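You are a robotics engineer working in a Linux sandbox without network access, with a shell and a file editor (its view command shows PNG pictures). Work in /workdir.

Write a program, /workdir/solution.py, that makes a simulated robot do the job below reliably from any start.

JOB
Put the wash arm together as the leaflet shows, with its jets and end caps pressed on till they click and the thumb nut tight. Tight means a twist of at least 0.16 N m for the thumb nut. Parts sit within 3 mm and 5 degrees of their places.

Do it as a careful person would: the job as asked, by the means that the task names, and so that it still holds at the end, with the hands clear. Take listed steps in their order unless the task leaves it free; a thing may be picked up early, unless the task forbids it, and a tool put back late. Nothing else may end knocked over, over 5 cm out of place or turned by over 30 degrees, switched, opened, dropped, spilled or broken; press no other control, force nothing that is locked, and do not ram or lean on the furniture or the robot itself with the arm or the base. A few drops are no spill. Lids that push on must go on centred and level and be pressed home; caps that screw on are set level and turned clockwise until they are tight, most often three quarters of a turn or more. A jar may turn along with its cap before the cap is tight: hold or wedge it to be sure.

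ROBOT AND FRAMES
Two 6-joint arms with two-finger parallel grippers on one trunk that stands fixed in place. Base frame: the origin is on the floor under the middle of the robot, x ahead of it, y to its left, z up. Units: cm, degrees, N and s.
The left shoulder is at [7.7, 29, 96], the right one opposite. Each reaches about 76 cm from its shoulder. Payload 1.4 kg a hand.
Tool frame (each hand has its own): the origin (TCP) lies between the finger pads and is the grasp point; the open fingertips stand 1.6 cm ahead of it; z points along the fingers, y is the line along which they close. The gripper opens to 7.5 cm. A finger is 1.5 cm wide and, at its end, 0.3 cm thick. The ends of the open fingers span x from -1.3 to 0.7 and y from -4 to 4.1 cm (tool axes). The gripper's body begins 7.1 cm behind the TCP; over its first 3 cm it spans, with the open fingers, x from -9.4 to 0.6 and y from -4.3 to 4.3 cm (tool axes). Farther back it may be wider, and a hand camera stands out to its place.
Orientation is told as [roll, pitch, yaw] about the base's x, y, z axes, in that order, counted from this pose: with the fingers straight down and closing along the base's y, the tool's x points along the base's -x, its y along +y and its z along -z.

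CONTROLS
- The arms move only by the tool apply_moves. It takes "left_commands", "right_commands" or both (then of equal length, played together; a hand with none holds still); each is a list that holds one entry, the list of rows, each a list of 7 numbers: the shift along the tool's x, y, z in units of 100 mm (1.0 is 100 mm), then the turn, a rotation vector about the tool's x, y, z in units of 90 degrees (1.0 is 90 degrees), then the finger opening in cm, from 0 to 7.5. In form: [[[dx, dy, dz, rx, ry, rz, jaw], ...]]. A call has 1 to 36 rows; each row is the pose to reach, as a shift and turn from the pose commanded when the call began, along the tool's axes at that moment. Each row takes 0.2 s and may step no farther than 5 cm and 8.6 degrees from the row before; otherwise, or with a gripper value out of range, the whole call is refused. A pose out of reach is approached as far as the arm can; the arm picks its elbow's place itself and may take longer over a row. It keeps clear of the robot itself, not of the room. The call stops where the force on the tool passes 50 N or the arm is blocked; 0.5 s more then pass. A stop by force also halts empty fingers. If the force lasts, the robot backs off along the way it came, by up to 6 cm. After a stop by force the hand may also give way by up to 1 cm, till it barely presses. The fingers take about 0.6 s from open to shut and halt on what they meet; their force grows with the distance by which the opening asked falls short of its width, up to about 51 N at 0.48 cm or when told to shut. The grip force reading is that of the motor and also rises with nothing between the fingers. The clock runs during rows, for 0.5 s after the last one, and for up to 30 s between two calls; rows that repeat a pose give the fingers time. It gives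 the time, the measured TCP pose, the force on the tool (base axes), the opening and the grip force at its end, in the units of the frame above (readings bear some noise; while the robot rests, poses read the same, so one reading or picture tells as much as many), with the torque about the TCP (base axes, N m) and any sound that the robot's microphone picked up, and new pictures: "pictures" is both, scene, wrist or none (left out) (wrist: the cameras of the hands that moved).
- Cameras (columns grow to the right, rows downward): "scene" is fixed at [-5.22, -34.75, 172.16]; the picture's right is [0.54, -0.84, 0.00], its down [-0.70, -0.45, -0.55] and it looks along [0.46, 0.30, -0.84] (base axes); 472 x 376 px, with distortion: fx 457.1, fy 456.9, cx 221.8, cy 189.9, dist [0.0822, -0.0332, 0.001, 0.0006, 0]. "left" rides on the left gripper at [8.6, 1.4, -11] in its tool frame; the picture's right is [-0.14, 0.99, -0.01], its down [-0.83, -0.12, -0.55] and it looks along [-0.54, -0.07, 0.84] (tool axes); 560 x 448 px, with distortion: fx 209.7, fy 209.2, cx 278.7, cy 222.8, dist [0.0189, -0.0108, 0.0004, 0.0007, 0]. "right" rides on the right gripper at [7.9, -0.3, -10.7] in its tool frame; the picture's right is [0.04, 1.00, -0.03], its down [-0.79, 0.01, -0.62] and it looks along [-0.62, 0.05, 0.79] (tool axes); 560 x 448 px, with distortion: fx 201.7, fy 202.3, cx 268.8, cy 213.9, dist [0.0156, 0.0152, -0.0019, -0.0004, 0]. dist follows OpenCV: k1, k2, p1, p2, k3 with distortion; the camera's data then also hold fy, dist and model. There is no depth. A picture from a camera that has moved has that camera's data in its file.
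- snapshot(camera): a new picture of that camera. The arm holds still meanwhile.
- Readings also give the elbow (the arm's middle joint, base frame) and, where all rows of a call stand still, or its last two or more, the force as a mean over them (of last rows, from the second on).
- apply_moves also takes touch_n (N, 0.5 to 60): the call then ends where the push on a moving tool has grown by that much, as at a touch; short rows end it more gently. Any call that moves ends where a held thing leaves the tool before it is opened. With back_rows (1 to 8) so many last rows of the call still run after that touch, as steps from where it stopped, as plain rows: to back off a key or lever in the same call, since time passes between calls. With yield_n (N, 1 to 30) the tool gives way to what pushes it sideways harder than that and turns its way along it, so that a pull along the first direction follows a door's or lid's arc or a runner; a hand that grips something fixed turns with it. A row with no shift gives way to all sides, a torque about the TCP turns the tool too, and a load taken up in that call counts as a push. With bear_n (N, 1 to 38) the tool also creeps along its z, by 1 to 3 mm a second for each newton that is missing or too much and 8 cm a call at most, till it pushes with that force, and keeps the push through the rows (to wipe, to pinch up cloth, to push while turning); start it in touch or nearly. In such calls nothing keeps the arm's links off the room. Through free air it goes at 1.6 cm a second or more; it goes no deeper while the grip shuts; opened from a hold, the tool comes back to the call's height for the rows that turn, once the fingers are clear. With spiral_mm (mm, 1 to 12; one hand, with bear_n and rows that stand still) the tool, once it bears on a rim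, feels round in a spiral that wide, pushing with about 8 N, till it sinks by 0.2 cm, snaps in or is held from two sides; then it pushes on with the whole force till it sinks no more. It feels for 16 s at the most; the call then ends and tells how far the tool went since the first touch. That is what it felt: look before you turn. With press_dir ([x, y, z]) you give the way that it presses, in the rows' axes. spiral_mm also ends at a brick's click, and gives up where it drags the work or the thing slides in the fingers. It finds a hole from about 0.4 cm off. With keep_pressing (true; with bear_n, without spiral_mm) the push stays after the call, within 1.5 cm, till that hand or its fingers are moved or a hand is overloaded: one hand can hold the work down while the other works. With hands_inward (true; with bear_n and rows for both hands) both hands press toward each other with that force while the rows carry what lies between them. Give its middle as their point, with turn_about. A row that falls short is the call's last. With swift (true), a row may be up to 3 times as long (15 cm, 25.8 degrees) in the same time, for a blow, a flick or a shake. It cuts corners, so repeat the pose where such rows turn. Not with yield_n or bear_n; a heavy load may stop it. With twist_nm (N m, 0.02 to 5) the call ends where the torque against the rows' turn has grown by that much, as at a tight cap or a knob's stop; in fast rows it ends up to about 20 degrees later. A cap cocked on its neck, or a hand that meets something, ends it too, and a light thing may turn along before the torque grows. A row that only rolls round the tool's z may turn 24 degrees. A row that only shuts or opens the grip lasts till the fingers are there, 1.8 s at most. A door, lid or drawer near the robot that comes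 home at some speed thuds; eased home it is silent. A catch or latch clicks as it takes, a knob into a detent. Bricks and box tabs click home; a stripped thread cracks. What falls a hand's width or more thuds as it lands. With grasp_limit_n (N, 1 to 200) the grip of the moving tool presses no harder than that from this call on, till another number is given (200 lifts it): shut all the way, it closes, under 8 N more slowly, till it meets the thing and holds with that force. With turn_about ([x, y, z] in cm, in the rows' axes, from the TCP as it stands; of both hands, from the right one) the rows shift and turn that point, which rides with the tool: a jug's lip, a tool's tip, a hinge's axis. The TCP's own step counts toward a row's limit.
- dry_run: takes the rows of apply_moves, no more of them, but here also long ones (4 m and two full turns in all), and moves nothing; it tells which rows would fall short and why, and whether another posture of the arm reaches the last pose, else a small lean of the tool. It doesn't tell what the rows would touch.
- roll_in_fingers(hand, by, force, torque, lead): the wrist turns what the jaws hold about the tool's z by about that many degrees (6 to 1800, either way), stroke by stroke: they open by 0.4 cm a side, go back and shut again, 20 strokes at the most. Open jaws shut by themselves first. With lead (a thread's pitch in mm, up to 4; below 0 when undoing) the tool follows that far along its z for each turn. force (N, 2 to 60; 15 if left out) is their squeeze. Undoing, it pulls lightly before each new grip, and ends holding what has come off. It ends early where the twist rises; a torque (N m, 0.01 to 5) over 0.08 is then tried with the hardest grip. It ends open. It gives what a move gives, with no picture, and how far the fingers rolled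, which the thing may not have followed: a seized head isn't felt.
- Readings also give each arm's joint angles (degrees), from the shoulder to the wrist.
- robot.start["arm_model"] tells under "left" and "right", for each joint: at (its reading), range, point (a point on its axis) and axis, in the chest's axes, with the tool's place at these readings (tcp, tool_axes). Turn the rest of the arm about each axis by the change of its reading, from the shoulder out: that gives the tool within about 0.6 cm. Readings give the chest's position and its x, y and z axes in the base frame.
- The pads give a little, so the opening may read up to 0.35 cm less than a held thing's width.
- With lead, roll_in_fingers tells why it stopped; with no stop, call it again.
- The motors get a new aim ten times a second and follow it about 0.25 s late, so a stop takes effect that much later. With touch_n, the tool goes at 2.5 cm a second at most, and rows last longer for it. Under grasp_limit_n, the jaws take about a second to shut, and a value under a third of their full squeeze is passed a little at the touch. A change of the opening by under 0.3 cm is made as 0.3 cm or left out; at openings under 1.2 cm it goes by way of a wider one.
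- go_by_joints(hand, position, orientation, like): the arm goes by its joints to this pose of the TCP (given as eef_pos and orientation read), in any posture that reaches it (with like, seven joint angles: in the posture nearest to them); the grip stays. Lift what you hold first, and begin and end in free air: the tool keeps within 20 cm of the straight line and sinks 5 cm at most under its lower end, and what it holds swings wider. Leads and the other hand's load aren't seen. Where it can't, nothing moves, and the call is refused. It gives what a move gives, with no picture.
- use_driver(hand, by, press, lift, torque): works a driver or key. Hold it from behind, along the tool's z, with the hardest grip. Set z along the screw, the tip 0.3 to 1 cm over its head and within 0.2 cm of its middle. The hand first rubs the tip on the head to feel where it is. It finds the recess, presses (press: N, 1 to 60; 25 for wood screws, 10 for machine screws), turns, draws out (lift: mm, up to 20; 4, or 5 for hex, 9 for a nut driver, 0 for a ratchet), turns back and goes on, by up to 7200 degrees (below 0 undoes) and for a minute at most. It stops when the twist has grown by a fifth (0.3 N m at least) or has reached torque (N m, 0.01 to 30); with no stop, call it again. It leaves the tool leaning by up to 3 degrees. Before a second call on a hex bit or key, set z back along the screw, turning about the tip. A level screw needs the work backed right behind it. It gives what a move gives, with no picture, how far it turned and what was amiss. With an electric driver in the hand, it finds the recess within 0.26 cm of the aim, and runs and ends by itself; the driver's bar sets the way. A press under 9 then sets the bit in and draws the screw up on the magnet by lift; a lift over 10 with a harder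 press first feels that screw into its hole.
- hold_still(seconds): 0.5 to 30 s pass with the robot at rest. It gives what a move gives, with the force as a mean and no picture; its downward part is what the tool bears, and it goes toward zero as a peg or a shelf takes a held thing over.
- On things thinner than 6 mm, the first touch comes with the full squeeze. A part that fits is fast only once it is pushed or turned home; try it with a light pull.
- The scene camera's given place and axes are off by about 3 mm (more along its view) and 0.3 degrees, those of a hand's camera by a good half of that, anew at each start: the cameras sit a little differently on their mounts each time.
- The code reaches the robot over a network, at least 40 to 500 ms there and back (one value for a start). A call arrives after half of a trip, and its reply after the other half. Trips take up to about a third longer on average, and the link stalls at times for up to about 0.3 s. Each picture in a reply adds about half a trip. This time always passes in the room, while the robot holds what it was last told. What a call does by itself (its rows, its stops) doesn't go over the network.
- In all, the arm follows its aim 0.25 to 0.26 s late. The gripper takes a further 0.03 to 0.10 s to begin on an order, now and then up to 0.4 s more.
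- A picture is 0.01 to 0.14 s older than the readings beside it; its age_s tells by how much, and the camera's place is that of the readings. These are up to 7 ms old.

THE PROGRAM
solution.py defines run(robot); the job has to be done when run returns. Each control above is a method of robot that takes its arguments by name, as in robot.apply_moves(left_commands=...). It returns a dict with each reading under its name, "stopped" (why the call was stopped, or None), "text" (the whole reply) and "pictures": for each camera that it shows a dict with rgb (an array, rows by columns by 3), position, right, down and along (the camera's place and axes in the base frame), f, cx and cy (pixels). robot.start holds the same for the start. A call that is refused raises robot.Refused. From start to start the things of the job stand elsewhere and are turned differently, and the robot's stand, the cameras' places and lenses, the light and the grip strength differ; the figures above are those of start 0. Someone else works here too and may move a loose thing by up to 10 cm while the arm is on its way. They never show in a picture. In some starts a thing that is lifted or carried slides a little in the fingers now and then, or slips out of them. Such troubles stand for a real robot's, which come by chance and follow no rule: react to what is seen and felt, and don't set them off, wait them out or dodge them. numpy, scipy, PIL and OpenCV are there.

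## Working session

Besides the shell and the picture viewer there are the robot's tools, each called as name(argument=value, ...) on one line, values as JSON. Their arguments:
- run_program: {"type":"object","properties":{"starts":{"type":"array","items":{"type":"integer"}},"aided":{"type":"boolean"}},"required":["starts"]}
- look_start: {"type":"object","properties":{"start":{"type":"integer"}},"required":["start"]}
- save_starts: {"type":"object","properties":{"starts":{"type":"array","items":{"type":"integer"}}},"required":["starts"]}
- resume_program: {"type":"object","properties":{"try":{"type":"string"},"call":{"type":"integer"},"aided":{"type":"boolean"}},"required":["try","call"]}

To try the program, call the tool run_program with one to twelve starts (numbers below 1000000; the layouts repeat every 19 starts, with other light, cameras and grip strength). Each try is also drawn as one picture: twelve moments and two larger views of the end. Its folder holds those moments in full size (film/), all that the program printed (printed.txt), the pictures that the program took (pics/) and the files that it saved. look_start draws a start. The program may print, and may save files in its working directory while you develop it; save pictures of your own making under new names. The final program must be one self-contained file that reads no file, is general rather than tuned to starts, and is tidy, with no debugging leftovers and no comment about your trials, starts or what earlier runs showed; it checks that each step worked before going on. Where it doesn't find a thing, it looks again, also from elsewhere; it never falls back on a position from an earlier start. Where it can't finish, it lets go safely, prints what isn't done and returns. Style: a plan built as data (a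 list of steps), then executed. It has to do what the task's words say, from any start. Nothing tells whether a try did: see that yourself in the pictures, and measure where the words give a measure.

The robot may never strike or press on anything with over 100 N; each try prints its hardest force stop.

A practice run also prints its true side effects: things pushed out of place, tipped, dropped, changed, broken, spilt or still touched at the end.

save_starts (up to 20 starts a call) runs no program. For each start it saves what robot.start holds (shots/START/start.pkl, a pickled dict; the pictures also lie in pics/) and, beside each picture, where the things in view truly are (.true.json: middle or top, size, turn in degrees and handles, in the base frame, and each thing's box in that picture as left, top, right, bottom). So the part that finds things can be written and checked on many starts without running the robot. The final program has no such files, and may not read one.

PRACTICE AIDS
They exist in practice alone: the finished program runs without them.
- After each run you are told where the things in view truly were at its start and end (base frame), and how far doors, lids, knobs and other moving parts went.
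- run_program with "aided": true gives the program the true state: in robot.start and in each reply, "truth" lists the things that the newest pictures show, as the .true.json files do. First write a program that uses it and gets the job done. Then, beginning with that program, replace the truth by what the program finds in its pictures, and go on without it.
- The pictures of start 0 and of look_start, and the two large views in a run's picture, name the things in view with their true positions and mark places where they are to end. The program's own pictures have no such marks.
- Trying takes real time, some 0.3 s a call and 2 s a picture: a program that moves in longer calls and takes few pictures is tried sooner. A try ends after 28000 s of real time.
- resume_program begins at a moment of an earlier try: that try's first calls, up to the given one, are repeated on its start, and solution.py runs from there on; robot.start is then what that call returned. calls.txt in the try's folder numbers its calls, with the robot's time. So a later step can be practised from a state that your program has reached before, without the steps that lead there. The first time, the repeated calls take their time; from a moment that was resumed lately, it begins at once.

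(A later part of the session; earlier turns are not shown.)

```bash
cd /workdir && ls runs/002_start0 runs/002_start0/pics | head -70; cut -c1-600 runs/002_start0/printed.txt | head -34; cat runs/002_start0/calls.txt | cut -c1-200 | head -5
```

```text
runs/002_start0:
calls.txt
film
film.png
pics
printed.txt
solution.py

runs/002_start0/pics:
000_left.json
000_left.png
000_right.json
000_right.png
000_scene.json
000_scene.png
001_left.json
001_left.png
002_left.json
002_left.png
003_left.json
003_left.png
003_scene.json
003_scene.png
004_left.json
004_left.png
005_left.json
005_left.png
006_left.json
006_left.png
007_left.json
007_left.png
007_scene.json
007_scene.png
009_left.json
009_left.png
010_left.json
010_left.png
011_left.json
011_left.png
013_right.json
013_right.png
014_right.json
014_right.png
014_scene.json
014_scene.png
015_right.json
015_right.png
left t 2.2 cmd [55.  7. 95.] err [-3.84  0.57  1.21] [-0.8  2.2 -0.3] F [-0.7, 0.3, 0.3] None [26.6, 60.7, 0.0, 15.7, 87.2, 97.1, 25.5]
t: 2.2
left_eef_pos: [51.16, 7.57, 96.21]
left_orientation: [-0.8, -17.8, 0.0]
left_force: [-0.7, 0.3, 0.3]
left_moment: [-0.05, -0.04, 0.02]
left_width: 7.51
left_gripper_force: 0.0
left_joint angles: [26.6, 60.7, 0.0, 15.7, 87.2, 97.1, 25.5]
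left_elbow: [28.41, 18.8, 108.9]
left hand out of reach, approached as far as the arm can: row 8 (row 8: joint 4 at its end (1 is at the shoulder); short by 0.9 cm and 0.0 degrees)
right_eef_pos: [25.44, -47.7, 102.84]
right_orientation: [-1.1, 0.0, -0.3]
right_force: [-1.3, -0.2, 0.2]
right_moment: [0.05, 0.0, 0.01]
right_width: 7.51
right_gripper_force: 0.0
right_joint angles: [-36.1, 5.7, 0.0, 87.5, 86.1, 90.9, -35.8]
right_elbow: [9.71, -32.69, 122.3]
left joints allow a turn about the tool's z of: [0.0, -90.0]
chest position: [0.0, 0.01, 95.99]
chest axes: [[1.0, 0.0, 0.0], [0.0, 1.0, 0.0], [0.0, 0.0, 1.0]]
dict_keys(['stopped', 'text', 't', 'left_eef_pos', 'left_orientation', 'left_force', 'left_moment', 'left_width', 'left_gripper_force', 'left_joint angles', 'left_elbow', 'left hand out of reach, approached as far as the arm can', 'right_eef_pos', 'right_orientation', 'right_force', 'right_moment', 'right_width', 'right_gripper_force', 'right_joint angles', 'right_elbow', "left joints allow a turn about the tool's z of", 'chest position', 'chest axes', 'truth', 'pictures'])
left t 3.0 cmd [63.  7. 97.] err [-10.64   0.82  -0.5 ] [-0.4 14.4 -0.4] F [-0.5, 0.0, 0.1] None [26.3, 61.1, 0.0, 14.6, 85.4, 98.4, 24.6]
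left t 3.9 cmd [66. 12. 99.] err [-13.44  -3.72  -2.54] [-0.3 14.4 -0.4] F [0.5, 0.5, 0.4] None [25.7, 61.1, 0.0, 14.6, 85.4, 98.4, 24.1]
left t 4.9 cmd [55.  7. 92.] err [-2.69  1.24  4.41] [ -0.6 -19.9  -0.2] F [0.6, 0.2, -0.8] None [25.7, 61.0, 0.0, 14.9, 85.8, 98.0, 24.2]
left t 6.2 cmd [55.  7. 86.] err [-1.09  0.97  3.5 ] [  0.2 -18.1  -0.2] F [-1.3, 0.0, -1.0] None [25.2, 60.7, 0.0, 32.0, 70.9, 97.7, 23.9]
left t 8.1 cmd [56. 17. 86.] err [-0.95  1.15  3.65] [  0.4 -17.5   0.2] F [5.7, -0.7, 1.1] None [13.9, 50.4, 0.0, 50.9, 61.7, 94.5, 13.4]
left t 9.3 cmd [56. 17. 82.] err [0.57 0.95 5.55] [ -0.1 -19.5   0.1] F [0.3, 0.1, 0.2] None [13.7, 52.5, 0.0, 52.0, 56.4, 94.4, 13.1]
left t 10.7 cmd [56. 17. 88.] err [-1.76  1.31  3.07] [  0.5 -17.1  -0.2] F [2.2, -0.8, -0.3] None [14.0, 48.4, 0.0, 51.2, 63.9, 94.5, 13.1]
left t 12.9 cmd [58. 35. 88.] err [-1.57  1.05  5.11] [  0.2 -19.1   0.2] F [-4.1, -1.2, -0.9] None [-6.9, 50.0, 0.0, 43.9, 67.0, 88.0, -6.4]
left t 14.0 cmd [62. 34. 81.] err [-2.32  2.11  8.99] [  0.2 -19.2   0. ] F [-2.2, -0.2, 1.2] None [-6.6, 67.8, 0.0, 17.0, 76.1, 88.0, -6.2]
left t 15.9 cmd [48. 36. 81.] err [-1.49  1.36  3.7 ] [ -0.1 -17.8   0.1] F [1.3, -0.1, 0.0] None [-10.6, 29.4, 0.0, 97.9, 35.2, 86.8, -10.0]
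1 2.2 s apply_moves
2 3.0 s apply_moves
3 3.9 s apply_moves
4 4.9 s apply_moves
5 6.2 s apply_moves
```

View /workdir/runs/002_start0/film.png

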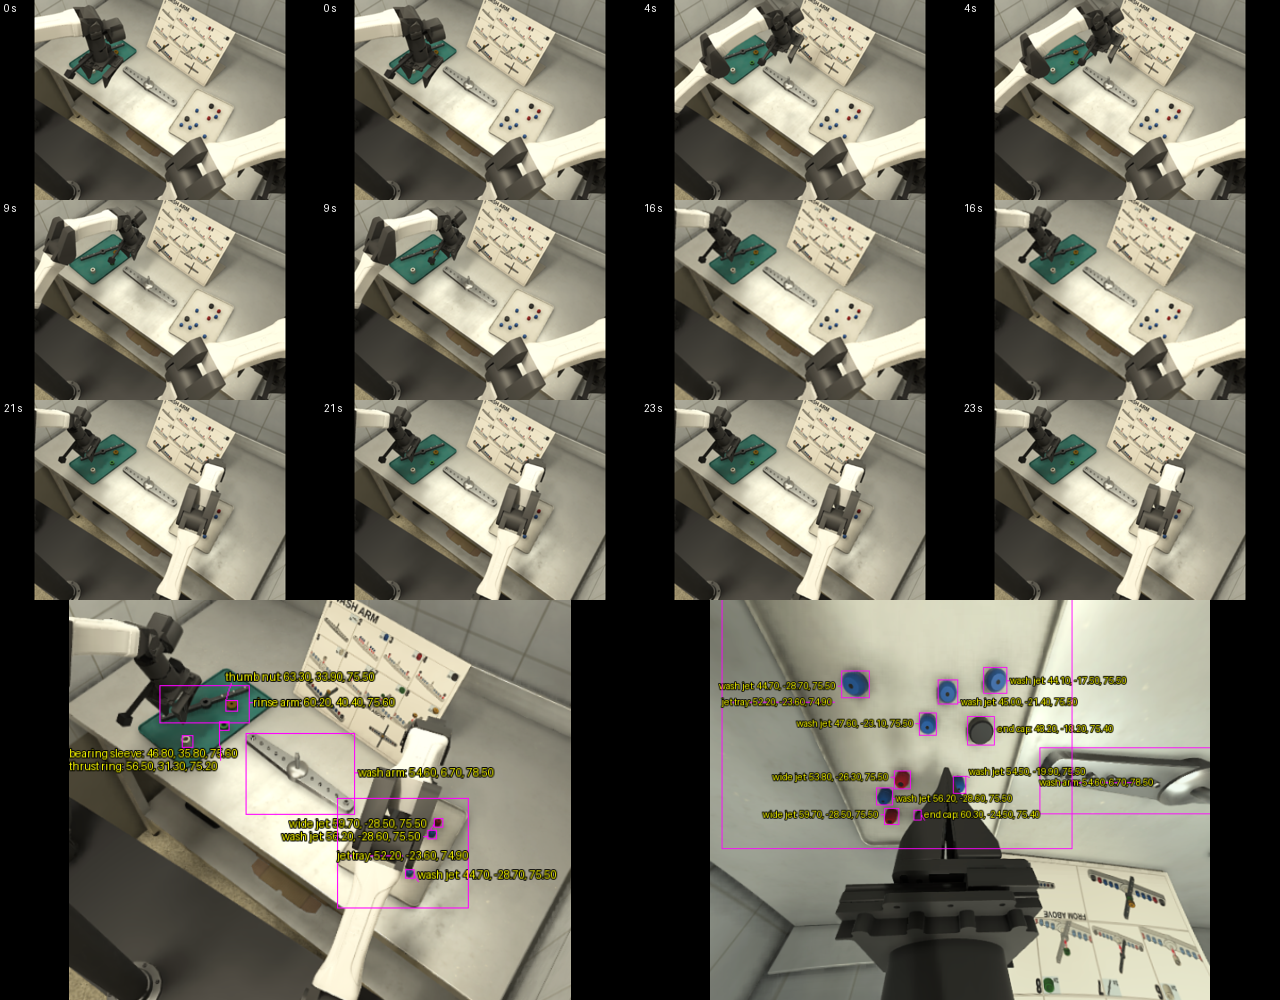

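```bash
cd /workdir && python3 -c "
import cv2,numpy as np
ims=[cv2.rotate(cv2.imread(f'runs/002_start0/pics/{n}.png'),cv2.ROTATE_180) for n in ['001_left','005_left','007_left','010_left','011_left','014_right']]
cv2.imwrite('v/a.png',np.vstack([np.hstack(ims[:3]),np.hstack(ims[3:])]))
"
```

```text
(no output)
```

View /workdir/v/a.png

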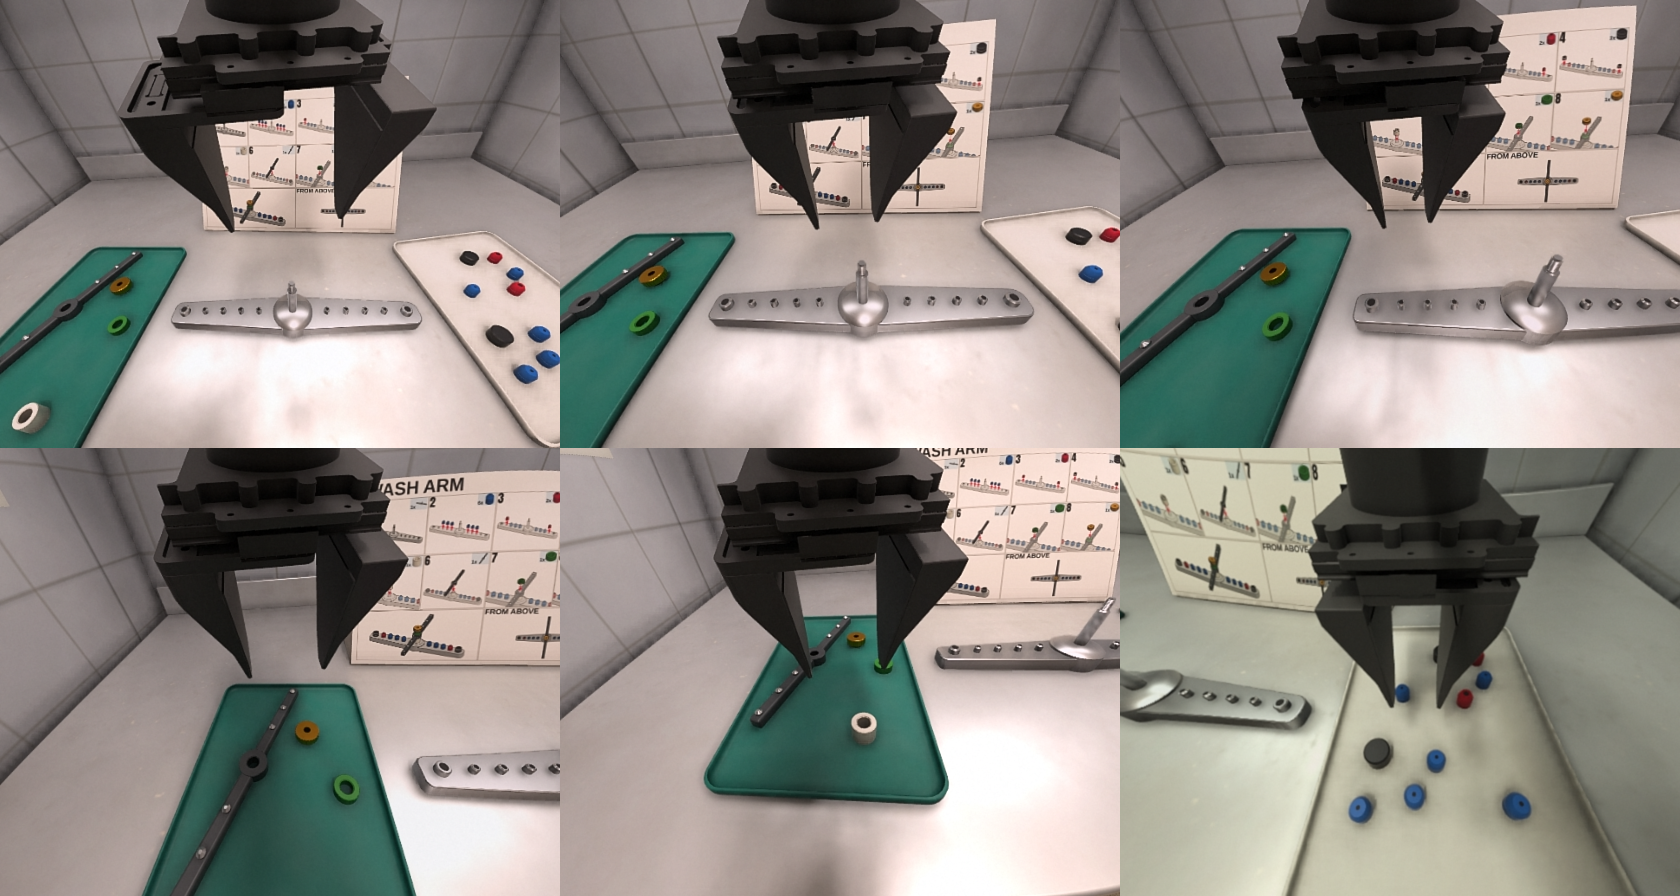

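```bash
cd /workdir && cat > leaf.py <<'EOF'
import cv2,numpy as np
ref=cv2.imread('shots/16/pics/000_scene.png')
src=np.float32([[855-661,526-526],[1106-661,532-526],[1087-661,688-526],[871-661,686-526]])/1.4
W,H=640,480
Hm=cv2.getPerspectiveTransform(src,np.float32([[0,0],[W,0],[W,H],[0,H]]))
R=cv2.warpPerspective(ref,Hm,(W,H),flags=cv2.INTER_CUBIC)
q={1:[[735,77],[1000,12],[1020,172],[806,232]],2:[[1440,45],[1686,32],[1684,180],[1478,194]],4:[[978,563],[1156,640],[1088,794],[932,706]],5:[[1660,554],[1867,645],[1794,803],[1614,706]],
6:[[164,121],[379,70],[392,201],[203,250]],11:[[1728,512],[1946,658],[1842,802],[1658,672]],13:[[746,52],[1011,-8],[1029,141],[818,199]],14:[[1471,19],[1742,-8],[1738,152],[1517,176]]}
out=[R]
g=lambda a:cv2.GaussianBlur(cv2.cvtColor(a,cv2.COLOR_BGR2GRAY).astype(np.float32),(0,0),2)-cv2.GaussianBlur(cv2.cvtColor(a,cv2.COLOR_BGR2GRAY).astype(np.float32),(0,0),15)
for s,c in q.items():
    k=s%6;c=(np.float32(c)-np.float32([661*(k%3),526*(k//3)]))/1.4
    im=cv2.imread(f'shots/{s}/pics/000_scene.png')
    h=cv2.getPerspectiveTransform(c,np.float32([[0,0],[W,0],[W,H],[0,H]]))
    a=cv2.warpPerspective(im,h,(W,H),flags=cv2.INTER_CUBIC)
    _,w=cv2.findTransformECC(g(R),g(a),np.eye(3,dtype=np.float32),cv2.MOTION_HOMOGRAPHY)
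    out.append(cv2.warpPerspective(im,np.linalg.inv(w)@h,(W,H),flags=cv2.INTER_CUBIC))
cv2.imwrite('v/a.png',np.vstack([np.hstack(out[i*3:i*3+3]) for i in range(3)]))
ims=[cv2.rotate(cv2.imread(f'runs/002_start0/pics/{n}.png'),cv2.ROTATE_180) for n in ['007_left','010_left']]
a=cv2.resize(ims[0][0:220,240:530],None,fx=3.5,fy=3.5,interpolation=cv2.INTER_CUBIC);b=cv2.resize(ims[1][0:220,350:560],None,fx=3.5,fy=3.5,interpolation=cv2.INTER_CUBIC)
c=cv2.resize(ims[0][240:360,210:560],None,fx=5,fy=5,interpolation=cv2.INTER_CUBIC)
cv2.imwrite('v/b.png',np.vstack([np.hstack([b,a]),c]))
EOF
python3 leaf.py
```

```text
(no output)
```

View /workdir/v/a.png

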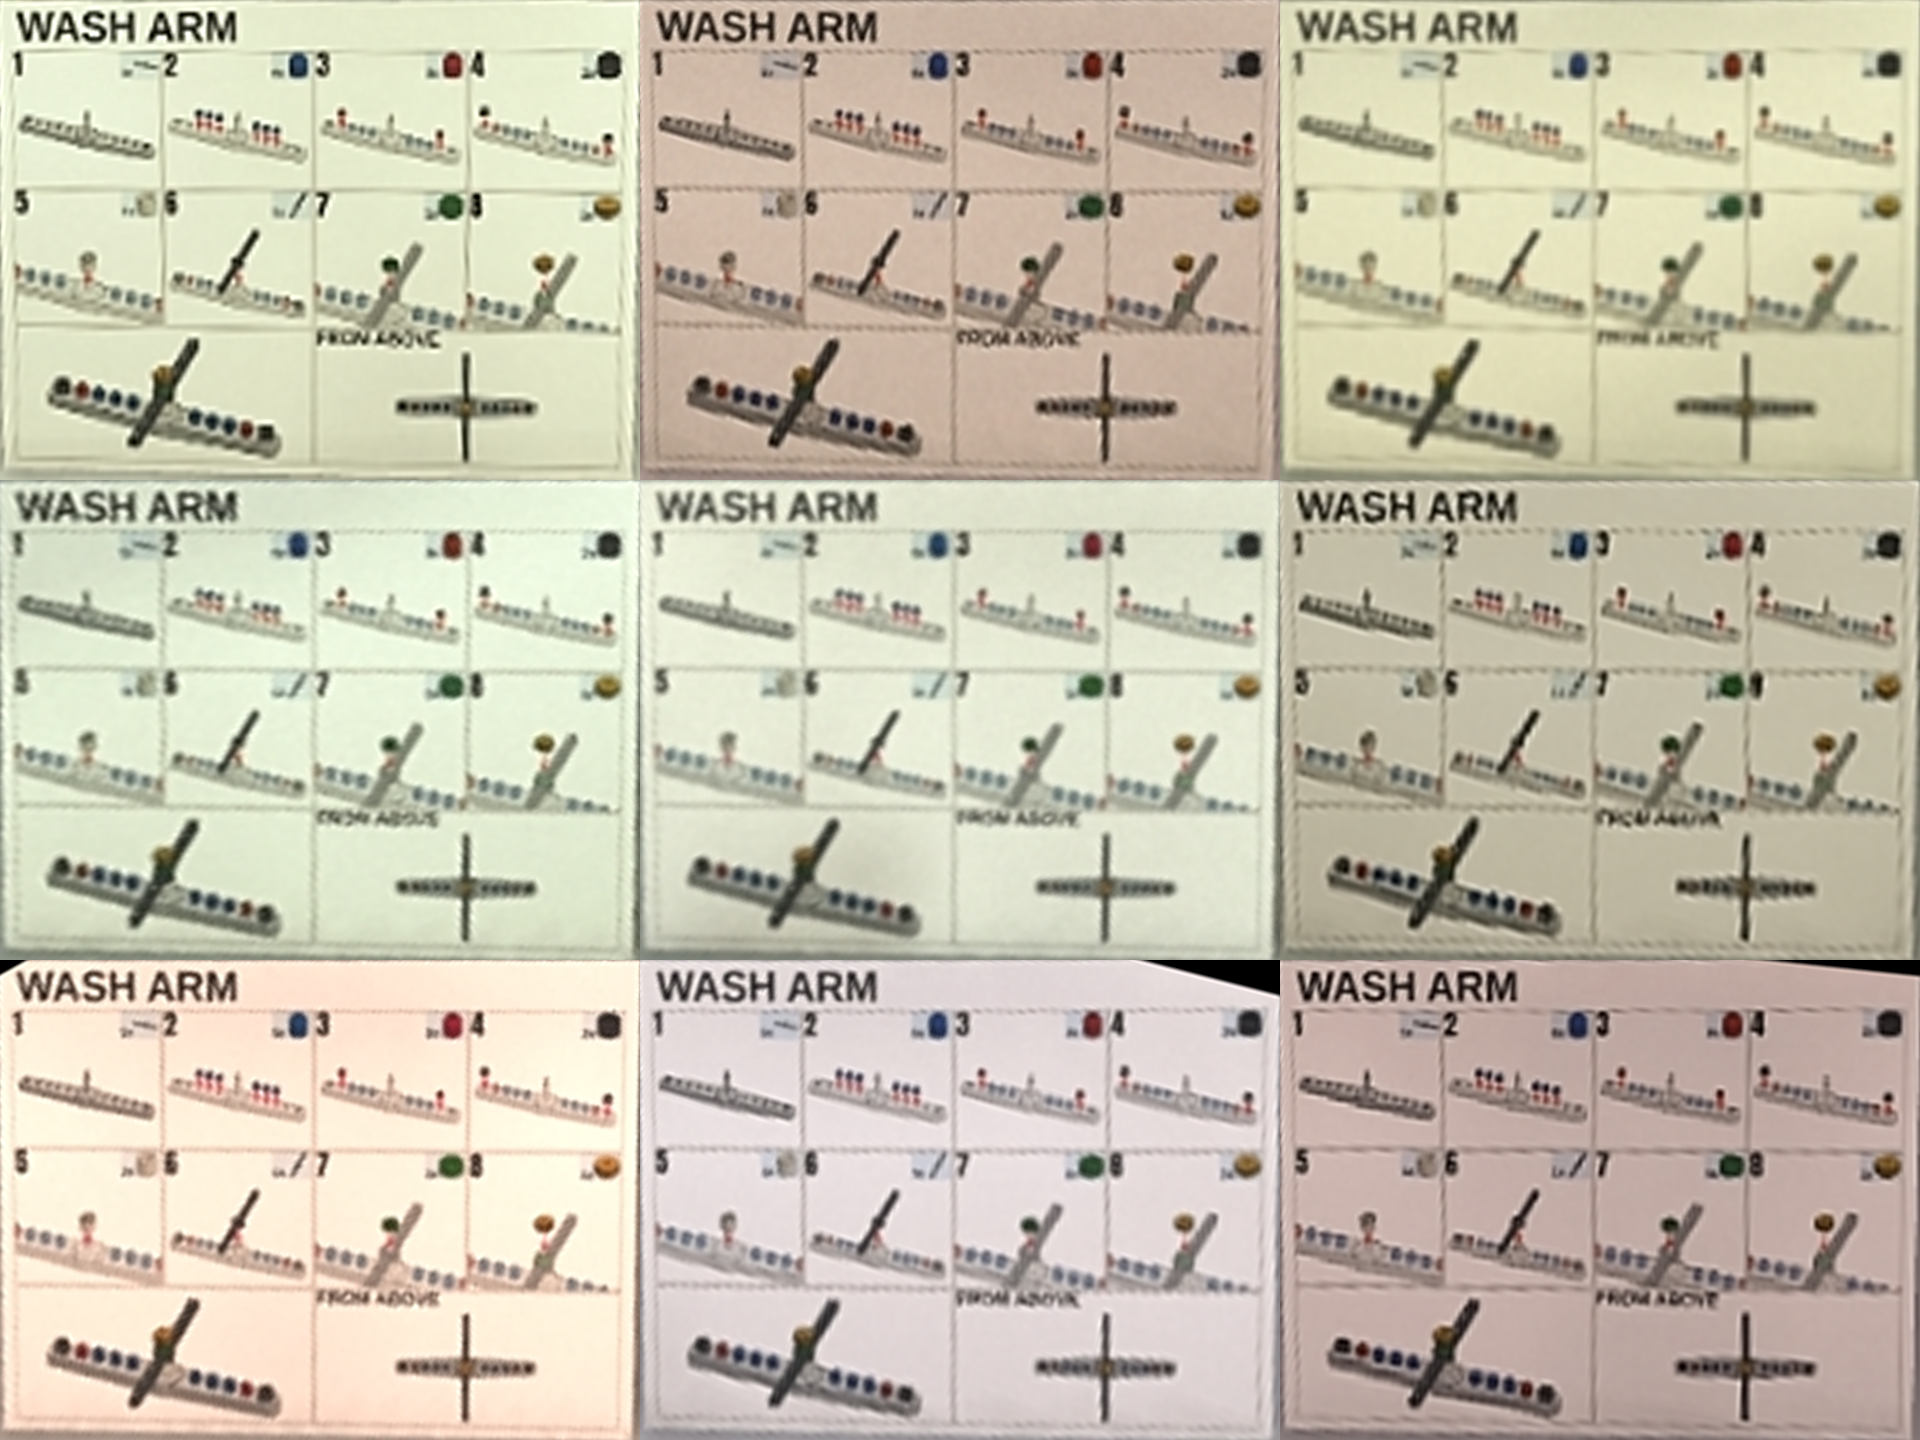

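View /workdir/v/b.png

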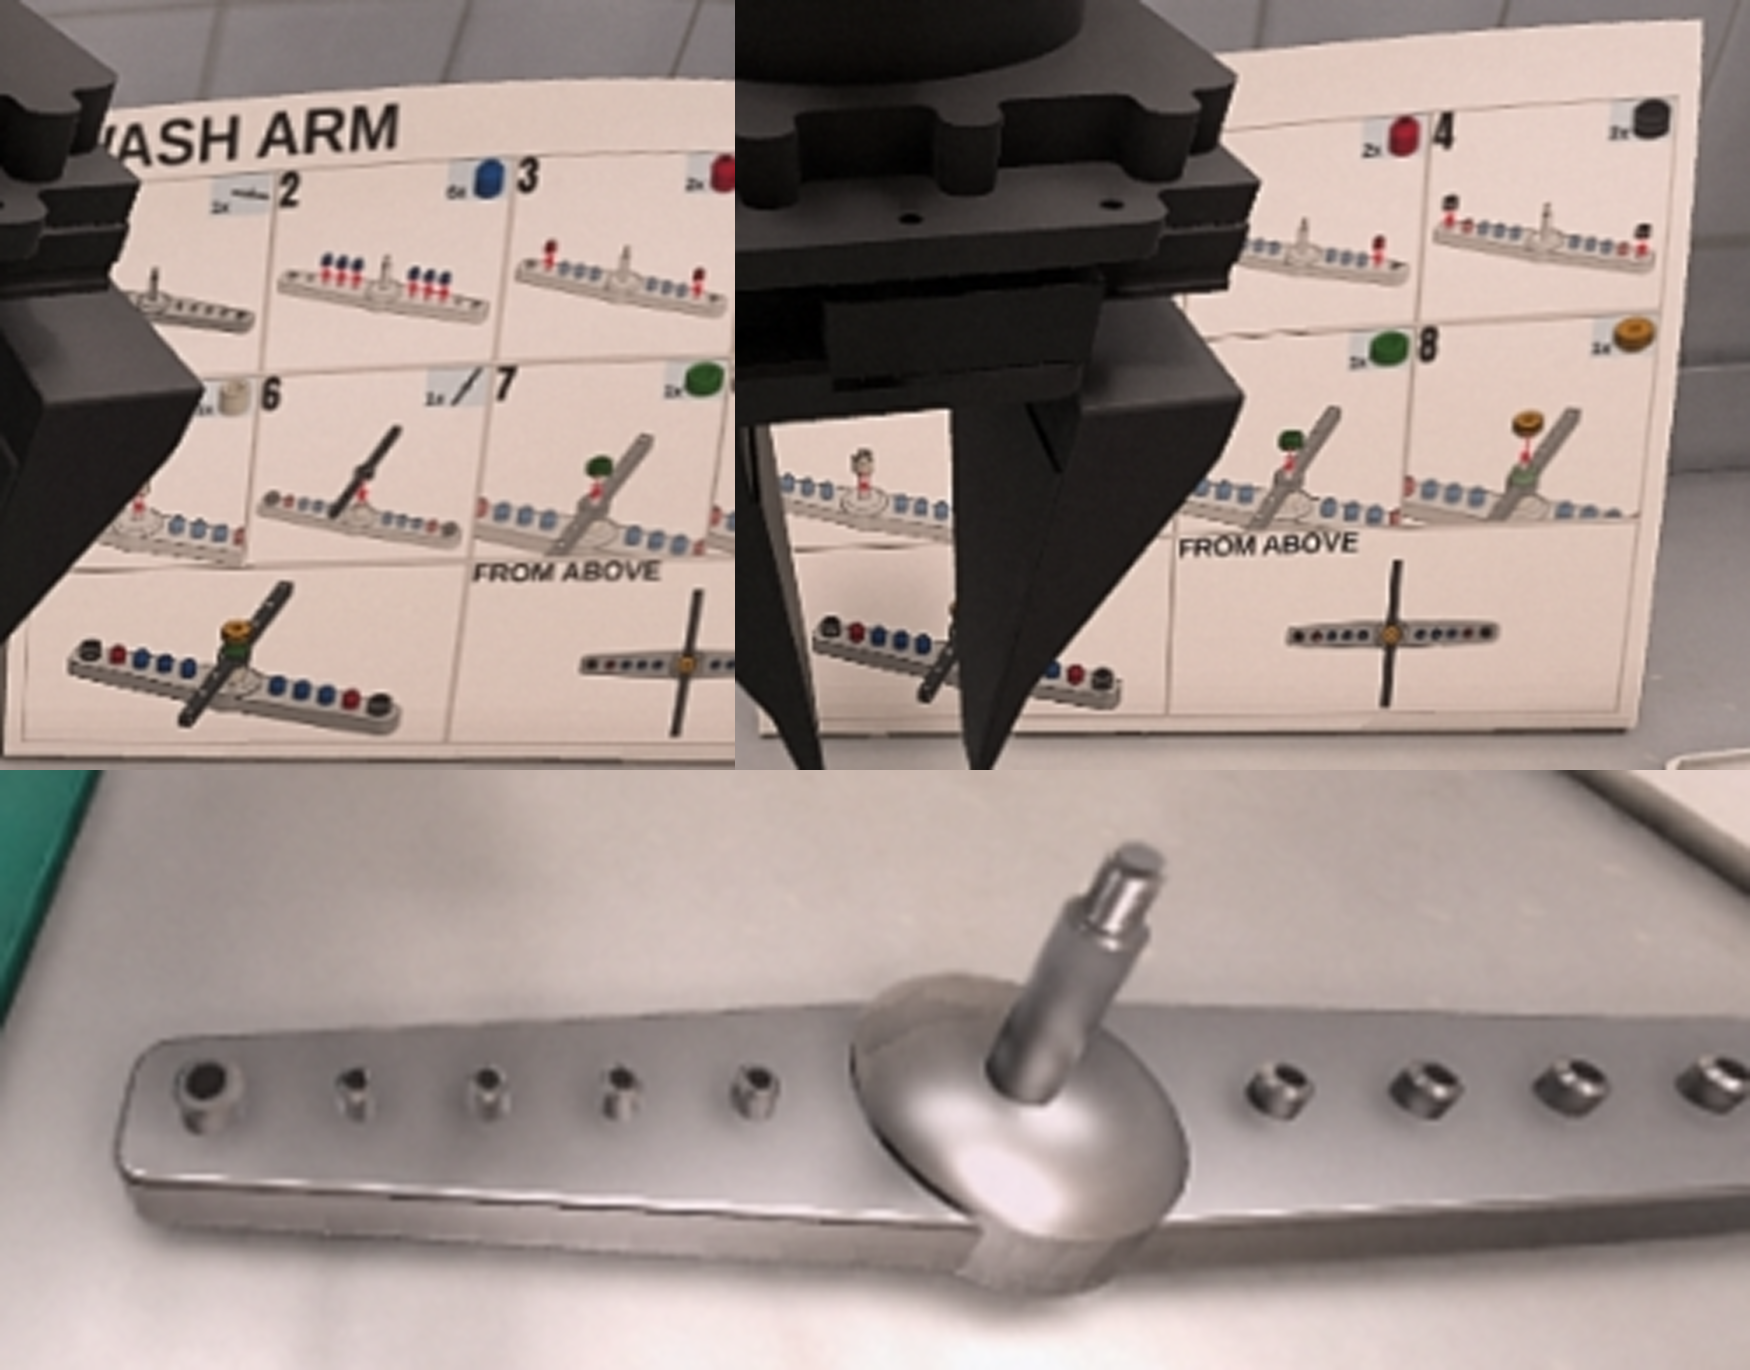

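```bash
mkdir -p /workdir/dev && cd /workdir
cat > dev/kin.py <<'EOF'
import numpy as np, pickle
from scipy.spatial.transform import Rotation as Rot
R0=np.diag([-1.,1,-1])
def ori(o): return Rot.from_euler('xyz',o,degrees=True).as_matrix()@R0
def rpy(R): return Rot.from_matrix(R@R0).as_euler('xyz',degrees=True)
def rot(v):
    v=np.asarray(v,float);a=np.linalg.norm(v)
    if a<1e-12: return np.eye(3)
    x,y,z=v/a;K=np.array([[0,-z,y],[z,0,-x],[-y,x,0]])
    return np.eye(3)+np.sin(a)*K+(1-np.cos(a))*K@K
def rv(R): return Rot.from_matrix(R).as_rotvec()
def pose(R=None,p=(0,0,0)):
    T=np.eye(4)
    if R is not None: T[:3,:3]=R
    T[:3,3]=p;return T
inv=np.linalg.inv
USE=[0,1,3,4,5,6]
class Chain:
    def __init__(s,start,side):
        m=start['arm_model'][side];c=np.array(start['chest position'])
        s.at=np.radians(m['at'])[USE];s.lim=np.radians(m['range'])[USE]
        s.pt=np.array(m['point'])[USE]+c;s.ax=np.array(m['axis'])[USE];s.ax/=np.linalg.norm(s.ax,axis=1)[:,None]
        s.T0=pose(Rot.from_matrix(np.array(m['tool_axes']).T).as_matrix(),m['tcp']+c)
    def fkj(s,q):
        T=np.eye(4);A=[];P=[]
        for a,p,d in zip(s.ax,s.pt,q-s.at):
            A.append(T[:3,:3]@a);P.append(T[:3,:3]@p+T[:3,3])
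            R=rot(a*d);T=T@pose(R,p-R@p)
        T=T@s.T0;A=np.array(A)
        return T,np.vstack([np.cross(A,T[:3,3]-np.array(P)).T,A.T])
    def fk(s,q): return s.fkj(q)[0]
    def ik(s,T,q):
        q=q.copy()
        for _ in range(40):
            F,J=s.fkj(q);e=np.r_[T[:3,3]-F[:3,3],rv(T[:3,:3]@F[:3,:3].T)]
            if np.abs(e).max()<1e-5: return q
            d=np.linalg.solve(J,e);q+=d*min(1,0.3/np.abs(d).max())
        return None
def readT(r,side): return pose(ori(r[side+'_orientation']),r[side+'_eef_pos'])
def readq(r,side,ch):
    q0=np.radians(r[side+'_joint angles'])[USE];T=readT(r,side)
    F,J=ch.fkj(q0);e=np.r_[T[:3,3]-F[:3,3],rv(T[:3,:3]@F[:3,:3].T)]
    w=np.r_[[1/0.01]*3,[1/0.0005]*3]
    return q0+np.linalg.lstsq(np.vstack([J*w[:,None],np.eye(6)/0.0005]),np.r_[e*w,np.zeros(6)],rcond=None)[0]
LOG=[]
class Arm:
    def __init__(s,robot,side,start=None):
        s.r=robot;s.side=side;st=robot.start;s.ch=Chain(start or st,side)
        s.C=readT(st,side);s.jaw=7.5;s.last=st
    @property
    def T(s): return readT(s.last,s.side)
    @property
    def q(s): return readq(s.last,s.side,s.ch)
    def log(s,r,tag):
        s.last=r;LOG.append(dict(side=s.side,C=s.C.copy(),r=r,tag=tag));return r
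    def path(s,Ts,tag='',**kw):
        rows=[]
        for T in Ts:
            D=inv(s.C)@T;rows.append([float(x) for x in np.r_[D[:3,3]/10,rv(D[:3,:3])/(np.pi/2),s.jaw]])
        r=s.r.apply_moves(**{s.side+'_commands':[rows]},**kw)
        s.C=Ts[-1].copy();return s.log(r,tag)
    def go(s,T,jaw=None,step=3,hold=0,tag='',**kw):
        if jaw is not None: s.jaw=jaw
        D=inv(s.C)@T;d=D[:3,3];w=rv(D[:3,:3])
        n=int(max(1,np.ceil(np.linalg.norm(d)/step),np.ceil(np.degrees(np.linalg.norm(w))/7)))
        return s.path([s.C@pose(rot(w*min(k,n)/n),d*min(k,n)/n) for k in range(1,n+1+hold)],tag,**kw)
    def jump(s,T,tag=''):
        r=s.r.go_by_joints(hand=s.side,position=[float(x) for x in T[:3,3]],orientation=[float(x) for x in rpy(T[:3,:3])])
        s.C=T.copy();return s.log(r,tag)
    def show(s,note=''):
        r=s.last;T=s.T;qc=s.ch.ik(s.C,s.q)
        print(note,'t',r['t'],'p',T[:3,3].round(2),'err',(T[:3,3]-s.C[:3,3]).round(2),'dq',None if qc is None else np.degrees(s.q-qc).round(2),'F',r[s.side+'_force'],r['stopped'] or '',extra(r))
KNOWN=('eef_pos','orientation','force','moment','width','joint angles','elbow','chest','joints allow')
def extra(r): return ' | '.join(l for l in r['text'].split('\n')[1:] if not any(k in l.split(':')[0] for k in KNOWN))
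def P(p,o): return pose(ori(o),p)
def shift(T,d):
    T=T.copy();T[:3,3]+=d;return T
def save(robot): pickle.dump((robot.start,LOG),open('log.pkl','wb'))
np.set_printoptions(suppress=True,linewidth=200,precision=3)
EOF
cat > solution.py <<'EOF'
import sys;sys.path.insert(0,'/workdir/dev')
from kin import *
def run(robot):
    L=Arm(robot,'left')
    T0=P([46,12,82],[0,-15,-20])
    L.go(T0);L.show('go')
    print(robot.dry_run(left_commands=[[[0,0,0,0,0,0,7.5]]])['text'])
    print(robot.dry_run(left_commands=[[[-5,0,0,0,0,0,7.5]]])['text'])
    L.jump(T0);L.show('jump')
    L.jump(T0);L.show('jump')
    for k in range(3): L.go(T0);L.show('same')
    L.log(robot.hold_still(seconds=5),'');L.show('hold')
    for ax in range(3):
        for v in list(range(1,9))+list(range(7,-9,-1))+list(range(-7,1)):
            L.go(shift(T0,np.eye(3)[ax]*v*.2),tag=f'ax{ax}')
    q0=L.ch.ik(T0,L.q)
    for j in range(6):
        for v in list(range(1,9))+list(range(7,-9,-1))+list(range(-7,1)):
            L.go(L.ch.fk(q0+np.radians(np.eye(6)[j]*v*.3)),tag=f'j{j}')
    save(robot)
EOF
```

```text
(no output)
```

run_program(starts=[0], aided=true)

```text
start 0: the program ran to its end; ended at 251 s after 297 calls; force stops 0; side effects: none; picture: runs/003_start0/film.png
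truly, at the start (base frame, cm): wash arm middle [54.6, 6.7, 78.5], turned -98.0 degrees; bearing sleeve middle [46.8, 35.8, 75.6], turned -77.0 degrees; rinse arm middle [60.2, 40.4, 75.6], turned 61.0 degrees; thrust ring middle [56.5, 31.3, 75.2], turned 130.0 degrees; wash jet middle [44.1, -17.5, 75.5], turned -130.0 degrees; wash jet middle [56.2, -28.6, 75.5], turned 95.0 degrees; wash jet middle [47.6, -23.1, 75.5], turned 178.0 degrees; wash jet middle [54.5, -19.9, 75.5], turned 46.0 degrees; wash jet middle [44.7, -28.7, 75.5], turned 125.0 degrees; wash jet middle [45.0, -21.4, 75.5], turned -50.0 degrees; wide jet middle [53.8, -26.3, 75.5], turned -11.0 degrees; wide jet middle [59.7, -28.5, 75.5], turned 50.0 degrees; end cap middle [48.2, -18.2, 75.4], turned -3.0 degrees; end cap middle [60.3, -24.5, 75.4], turned 65.0 degrees; thumb nut middle [63.3, 33.9, 75.5], turned -29.0 degrees; rinse arm tray middle [57.3, 37.6, 74.9], turned -100.0 degrees
truly, at the end (base frame, cm): wash arm middle [54.6, 6.7, 78.5], turned -98.0 degrees; bearing sleeve middle [46.8, 35.8, 75.6], turned -77.0 degrees; rinse arm middle [60.2, 40.4, 75.6], turned 61.0 degrees; thrust ring middle [56.5, 31.3, 75.2], turned 130.0 degrees; wash jet middle [44.1, -17.5, 75.5], turned -130.0 degrees; wash jet middle [56.2, -28.6, 75.5], turned 95.0 degrees; wash jet middle [47.6, -23.1, 75.5], turned 178.0 degrees; wash jet middle [54.5, -19.9, 75.5], turned 46.0 degrees; wash jet middle [44.7, -28.7, 75.5], turned 125.0 degrees; wash jet middle [45.0, -21.4, 75.5], turned -50.0 degrees; wide jet middle [53.8, -26.3, 75.5], turned -11.0 degrees; wide jet middle [59.7, -28.5, 75.5], turned 50.0 degrees; end cap middle [48.2, -18.2, 75.4], turned -3.0 degrees; end cap middle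 [60.3, -24.5, 75.4], turned 65.0 degrees; rinse arm tray middle [57.3, 37.6, 74.9], turned -100.0 degrees; wash arm leaflet middle [82.2, 1.5, 87.0], turned -102.0 degrees
go t 2.4 p [45.3  11.83 82.21] err [-0.7  -0.17  0.21] dq [ 0.49 -0.87  0.91  0.55 -0.04  0.69] F [-3.1, 1.1, 0.6]  
every row is in reach
left hand would fall short: row 1 (row 1: the arm can't take that pose from this posture; short by 39.7 cm and 0.0 degrees; no clear posture reaches the last pose from here)
jump t 3.5 p [45.7  11.83 82.31] err [-0.3  -0.17  0.31] dq [ 0.3  -0.52  0.12  0.59  0.01  0.59] F [-2.6, 0.6, 0.4]  
jump t 4.3 p [45.7  11.82 82.32] err [-0.3  -0.18  0.32] dq [ 0.31 -0.53  0.12  0.6   0.01  0.6 ] F [-2.3, 1.2, -0.7]  
same t 5.1 p [45.7  11.82 82.32] err [-0.3  -0.18  0.32] dq [ 0.31 -0.53  0.12  0.6   0.01  0.6 ] F [-2.3, 1.6, 0.6]  
same t 5.9 p [45.7  11.82 82.32] err [-0.3  -0.18  0.32] dq [ 0.31 -0.53  0.12  0.6   0.01  0.6 ] F [-1.7, 0.9, 0.4]  
same t 6.8 p [45.7  11.82 82.32] err [-0.3  -0.18  0.32] dq [ 0.31 -0.53  0.12  0.6   0.01  0.6 ] F [-2.4, -0.4, 0.6]  
hold t 12.4 p [45.7  11.82 82.32] err [-0.3  -0.18  0.32] dq [ 0.31 -0.53  0.12  0.6   0.01  0.6 ] F [-2.1, -0.1, -0.1]
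```

```bash
cd /workdir && python3 -c "import matplotlib; print(matplotlib.__version__)"; cat > dev/a1.py <<'EOF'
import sys;sys.path.insert(0,'/workdir/dev')
from kin import *
st,L=pickle.load(open('runs/003_start0/log.pkl','rb'))
ch=Chain(st,'left')
e=[ (ch.fk(np.radians(l['r']['left_joint angles'])[USE])-readT(l['r'],'left'))[:3,3] for l in L]
print(np.mean(e,0),np.std(e,0))
T0=L[0]['C'];q0=ch.ik(T0,readq(L[0]['r'],'left',ch))
for j in range(6):
    Q=np.degrees([readq(l['r'],'left',ch)-q0 for l in L if l['tag']==f'j{j}'])
    print('j',j,' '.join(f'{v:.2f}' for v in Q[:,j]),'others range',np.ptp(Q,axis=0).round(2))
for j in range(3):
    Q=np.array([readT(l['r'],'left')[:3,3]-T0[:3,3] for l in L if l['tag']==f'ax{j}'])
    print('ax',j,' '.join(f'{v:.2f}' for v in Q[:,j]),'others range',np.ptp(Q,axis=0).round(2))
    print('  F',' '.join(f"{l['r']['left_force'][j]:.1f}" for l in L if l['tag']==f'ax{j}'))
EOF
python3 dev/a1.py
```

```text
[ 0.004  0.011 -0.017] [0.026 0.027 0.028]
j 0 0.47 0.47 0.65 1.01 1.28 1.60 1.75 2.13 2.09 1.87 1.79 1.47 1.26 0.93 0.64 0.37 -0.02 -0.32 -0.64 -0.77 -1.07 -1.44 -1.82 -2.11 -1.91 -1.81 -1.76 -1.52 -1.12 -0.82 -0.54 -0.25 others range [4.23 0.11 0.42 0.39 0.17 0.32]
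j 1 0.67 0.61 0.65 0.69 0.74 0.90 1.21 1.51 1.50 1.47 1.45 1.44 1.45 1.44 1.46 0.98 0.98 0.35 0.33 0.36 -0.23 -0.31 -1.06 -1.10 -1.10 -1.09 -1.02 -1.03 -1.01 -1.01 -0.92 -0.52 others range [0.13 2.61 0.46 0.62 0.18 0.22]
j 2 -0.18 0.21 0.50 0.60 0.94 1.41 1.72 2.41 2.37 2.18 1.61 1.49 1.09 0.59 0.50 0.29 0.13 -0.49 -0.74 -1.10 -1.11 -1.11 -1.61 -1.69 -1.81 -1.79 -1.78 -1.36 -1.40 -1.09 -0.40 -0.42 others range [0.18 0.33 4.22 0.43 0.21 0.07]
j 3 0.25 0.25 0.57 0.86 1.16 1.45 1.66 1.85 1.95 1.94 1.48 1.48 1.44 1.15 0.40 0.38 0.03 0.03 -0.73 -0.76 -1.12 -1.10 -1.49 -1.89 -1.94 -1.93 -1.95 -1.42 -1.44 -0.84 -0.85 -0.55 others range [0.2  0.1  0.38 3.9  0.23 0.1 ]
j 4 0.07 0.31 0.30 0.90 0.91 1.50 1.51 1.81 1.80 1.80 1.60 1.56 1.50 0.90 0.90 0.49 -0.06 -0.01 -0.41 -0.41 -1.28 -1.22 -1.91 -1.91 -1.92 -1.81 -1.77 -1.37 -1.42 -1.12 -0.82 -0.52 others range [0.26 0.09 0.06 0.65 3.73 0.15]
j 5 0.09 0.30 0.39 0.82 1.06 1.31 1.51 1.93 1.92 1.89 1.69 1.59 1.01 1.00 0.52 0.50 0.01 0.01 -0.58 -0.59 -1.12 -1.49 -1.49 -2.04 -1.99 -1.99 -1.58 -1.58 -1.32 -1.31 -0.82 -0.45 others range [0.16 0.07 0.09 0.42 0.21 3.97]
ax 0 -0.02 0.29 0.53 0.69 0.88 1.05 1.29 1.50 1.49 1.49 1.03 0.77 0.52 0.32 0.18 -0.02 -0.22 -0.39 -0.64 -0.87 -1.07 -1.31 -1.47 -1.62 -1.62 -1.61 -1.22 -0.87 -0.61 -0.48 -0.26 -0.06 others range [3.12 0.53 0.99]
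  F -2.6 -0.7 -2.8 -3.1 -1.9 -2.8 -2.8 -2.1 -0.7 0.0 2.3 1.3 3.4 2.8 2.6 3.1 1.9 2.1 2.2 2.4 1.1 2.0 1.9 2.1 -1.3 -1.2 -0.5 -1.5 -3.1 -0.9 -2.2 0.0
ax 1 -0.10 0.08 0.26 0.53 0.77 1.03 1.25 1.53 1.48 1.44 1.31 1.23 1.06 0.80 0.53 0.34 0.14 -0.10 -0.39 -0.60 -0.80 -1.09 -1.31 -1.44 -1.37 -1.35 -1.26 -1.20 -1.07 -0.77 -0.45 -0.26 others range [0.45 2.97 0.69]
  F 0.1 0.0 0.1 -0.2 -1.0 -0.3 -1.1 -1.2 -0.3 0.3 0.2 0.5 0.8 0.2 1.6 1.3 0.3 0.8 0.0 1.1 1.2 0.7 0.0 0.4 0.2 0.2 0.2 -1.0 -1.2 -1.2 -1.0 -0.1
ax 2 -0.30 -0.29 -0.24 -0.20 -0.02 0.13 0.26 0.51 0.49 0.48 0.47 0.46 0.49 0.44 0.38 0.33 0.27 0.23 0.20 0.07 -0.17 -0.32 -0.58 -0.91 -0.88 -0.87 -0.86 -0.87 -0.86 -0.87 -0.86 -0.83 others range [0.73 0.37 1.42]
  F -0.6 -1.1 0.0 -0.3 -1.1 -0.9 -0.8 -0.9 -0.8 -0.6 -0.4 0.6 -0.3 1.3 0.3 1.2 0.3 0.9 0.7 1.0 0.7 1.8 0.4 1.2 0.7 -0.5 0.7 -0.1 0.3 -0.6 -0.6 -0.5Traceback (most recent call last):
  File "<string>", line 1, in <module>
    import matplotlib; print(matplotlib.__version__)
    ^^^^^^^^^^^^^^^^^
ModuleNotFoundError: No module named 'matplotlib'
```

```bash
cd /workdir && cat > dev/plot.py <<'EOF'
import cv2,numpy as np
COL=[(200,0,0),(0,140,0),(0,0,220),(0,150,200),(180,0,180),(150,150,0),(0,0,0),(120,120,120)]
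def plot(ys,xs=None,title='',w=600,h=330,line=True):
    im=np.full((h,w,3),255,np.uint8);ys=[np.asarray(y,float) for y in ys]
    xs=[np.arange(len(y)) for y in ys] if xs is None else [np.asarray(x,float) for x in xs]
    x0,x1=min(x.min() for x in xs),max(x.max() for x in xs);y0,y1=min(y.min() for y in ys),max(y.max() for y in ys)
    X=lambda x:(45+(x-x0)/(x1-x0+1e-9)*(w-55));Y=lambda y:(h-20-(y-y0)/(y1-y0+1e-9)*(h-40))
    def ticks(a,b):
        s=10**np.floor(np.log10((b-a+1e-9)/4));s*=[m for m in (1,2,5,10) if (b-a)/(s*m)<9][0]
        return np.arange(np.ceil(a/s),np.floor(b/s)+1)*s
    for t in ticks(y0,y1): cv2.line(im,(45,int(Y(t))),(w,int(Y(t))),(225,)*3);cv2.putText(im,f'{t:.4g}',(2,int(Y(t))+4),0,.38,(0,0,0))
    for t in ticks(x0,x1): cv2.line(im,(int(X(t)),15),(int(X(t)),h-20),(225,)*3);cv2.putText(im,f'{t:.4g}',(int(X(t))-8,h-6),0,.38,(0,0,0))
    for k,(x,y) in enumerate(zip(xs,ys)):
        p=np.c_[X(x),Y(y)].astype(np.int32)
        if line: cv2.polylines(im,[p],False,COL[k%8],1,cv2.LINE_AA)
        for a in p: cv2.circle(im,tuple(map(int,a)),2,COL[k%8],-1)
    cv2.putText(im,title,(50,12),0,.45,(0,0,0));return im
def grid(ims,n,fn='/workdir/v/a.png'):
    h=max(i.shape[0] for i in ims);w=max(i.shape[1] for i in ims)
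    ims=[cv2.copyMakeBorder(i,0,h-i.shape[0],0,w-i.shape[1],0) for i in ims]
    ims=ims+[ims[0]*0]*(-len(ims)%n);cv2.imwrite(fn,np.vstack([np.hstack(ims[i:i+n]) for i in range(0,len(ims),n)]))
EOF
cat > dev/a1.py <<'EOF'
import sys;sys.path.insert(0,'/workdir/dev')
from kin import *
from plot import *
st,L=pickle.load(open('runs/003_start0/log.pkl','rb'))
ch=Chain(st,'left')
T0=L[0]['C'];q0=ch.ik(T0,readq(L[0]['r'],'left',ch))
ims=[]
for tag in ['j0','j1','j2','j3','j4','j5','ax0','ax1','ax2']:
    S=[l for l in L if l['tag']==tag]
    Q=np.degrees([readq(l['r'],'left',ch)-ch.ik(l['C'],q0) for l in S])
    ims.append(plot(list(Q.T),title=tag+' q-qcmd: blue j0, green j1, red j2, orange j3, mag j4, teal j5',w=500,h=280))
grid(ims,3)
EOF
python3 dev/a1.py
```

```text
(no output)
```

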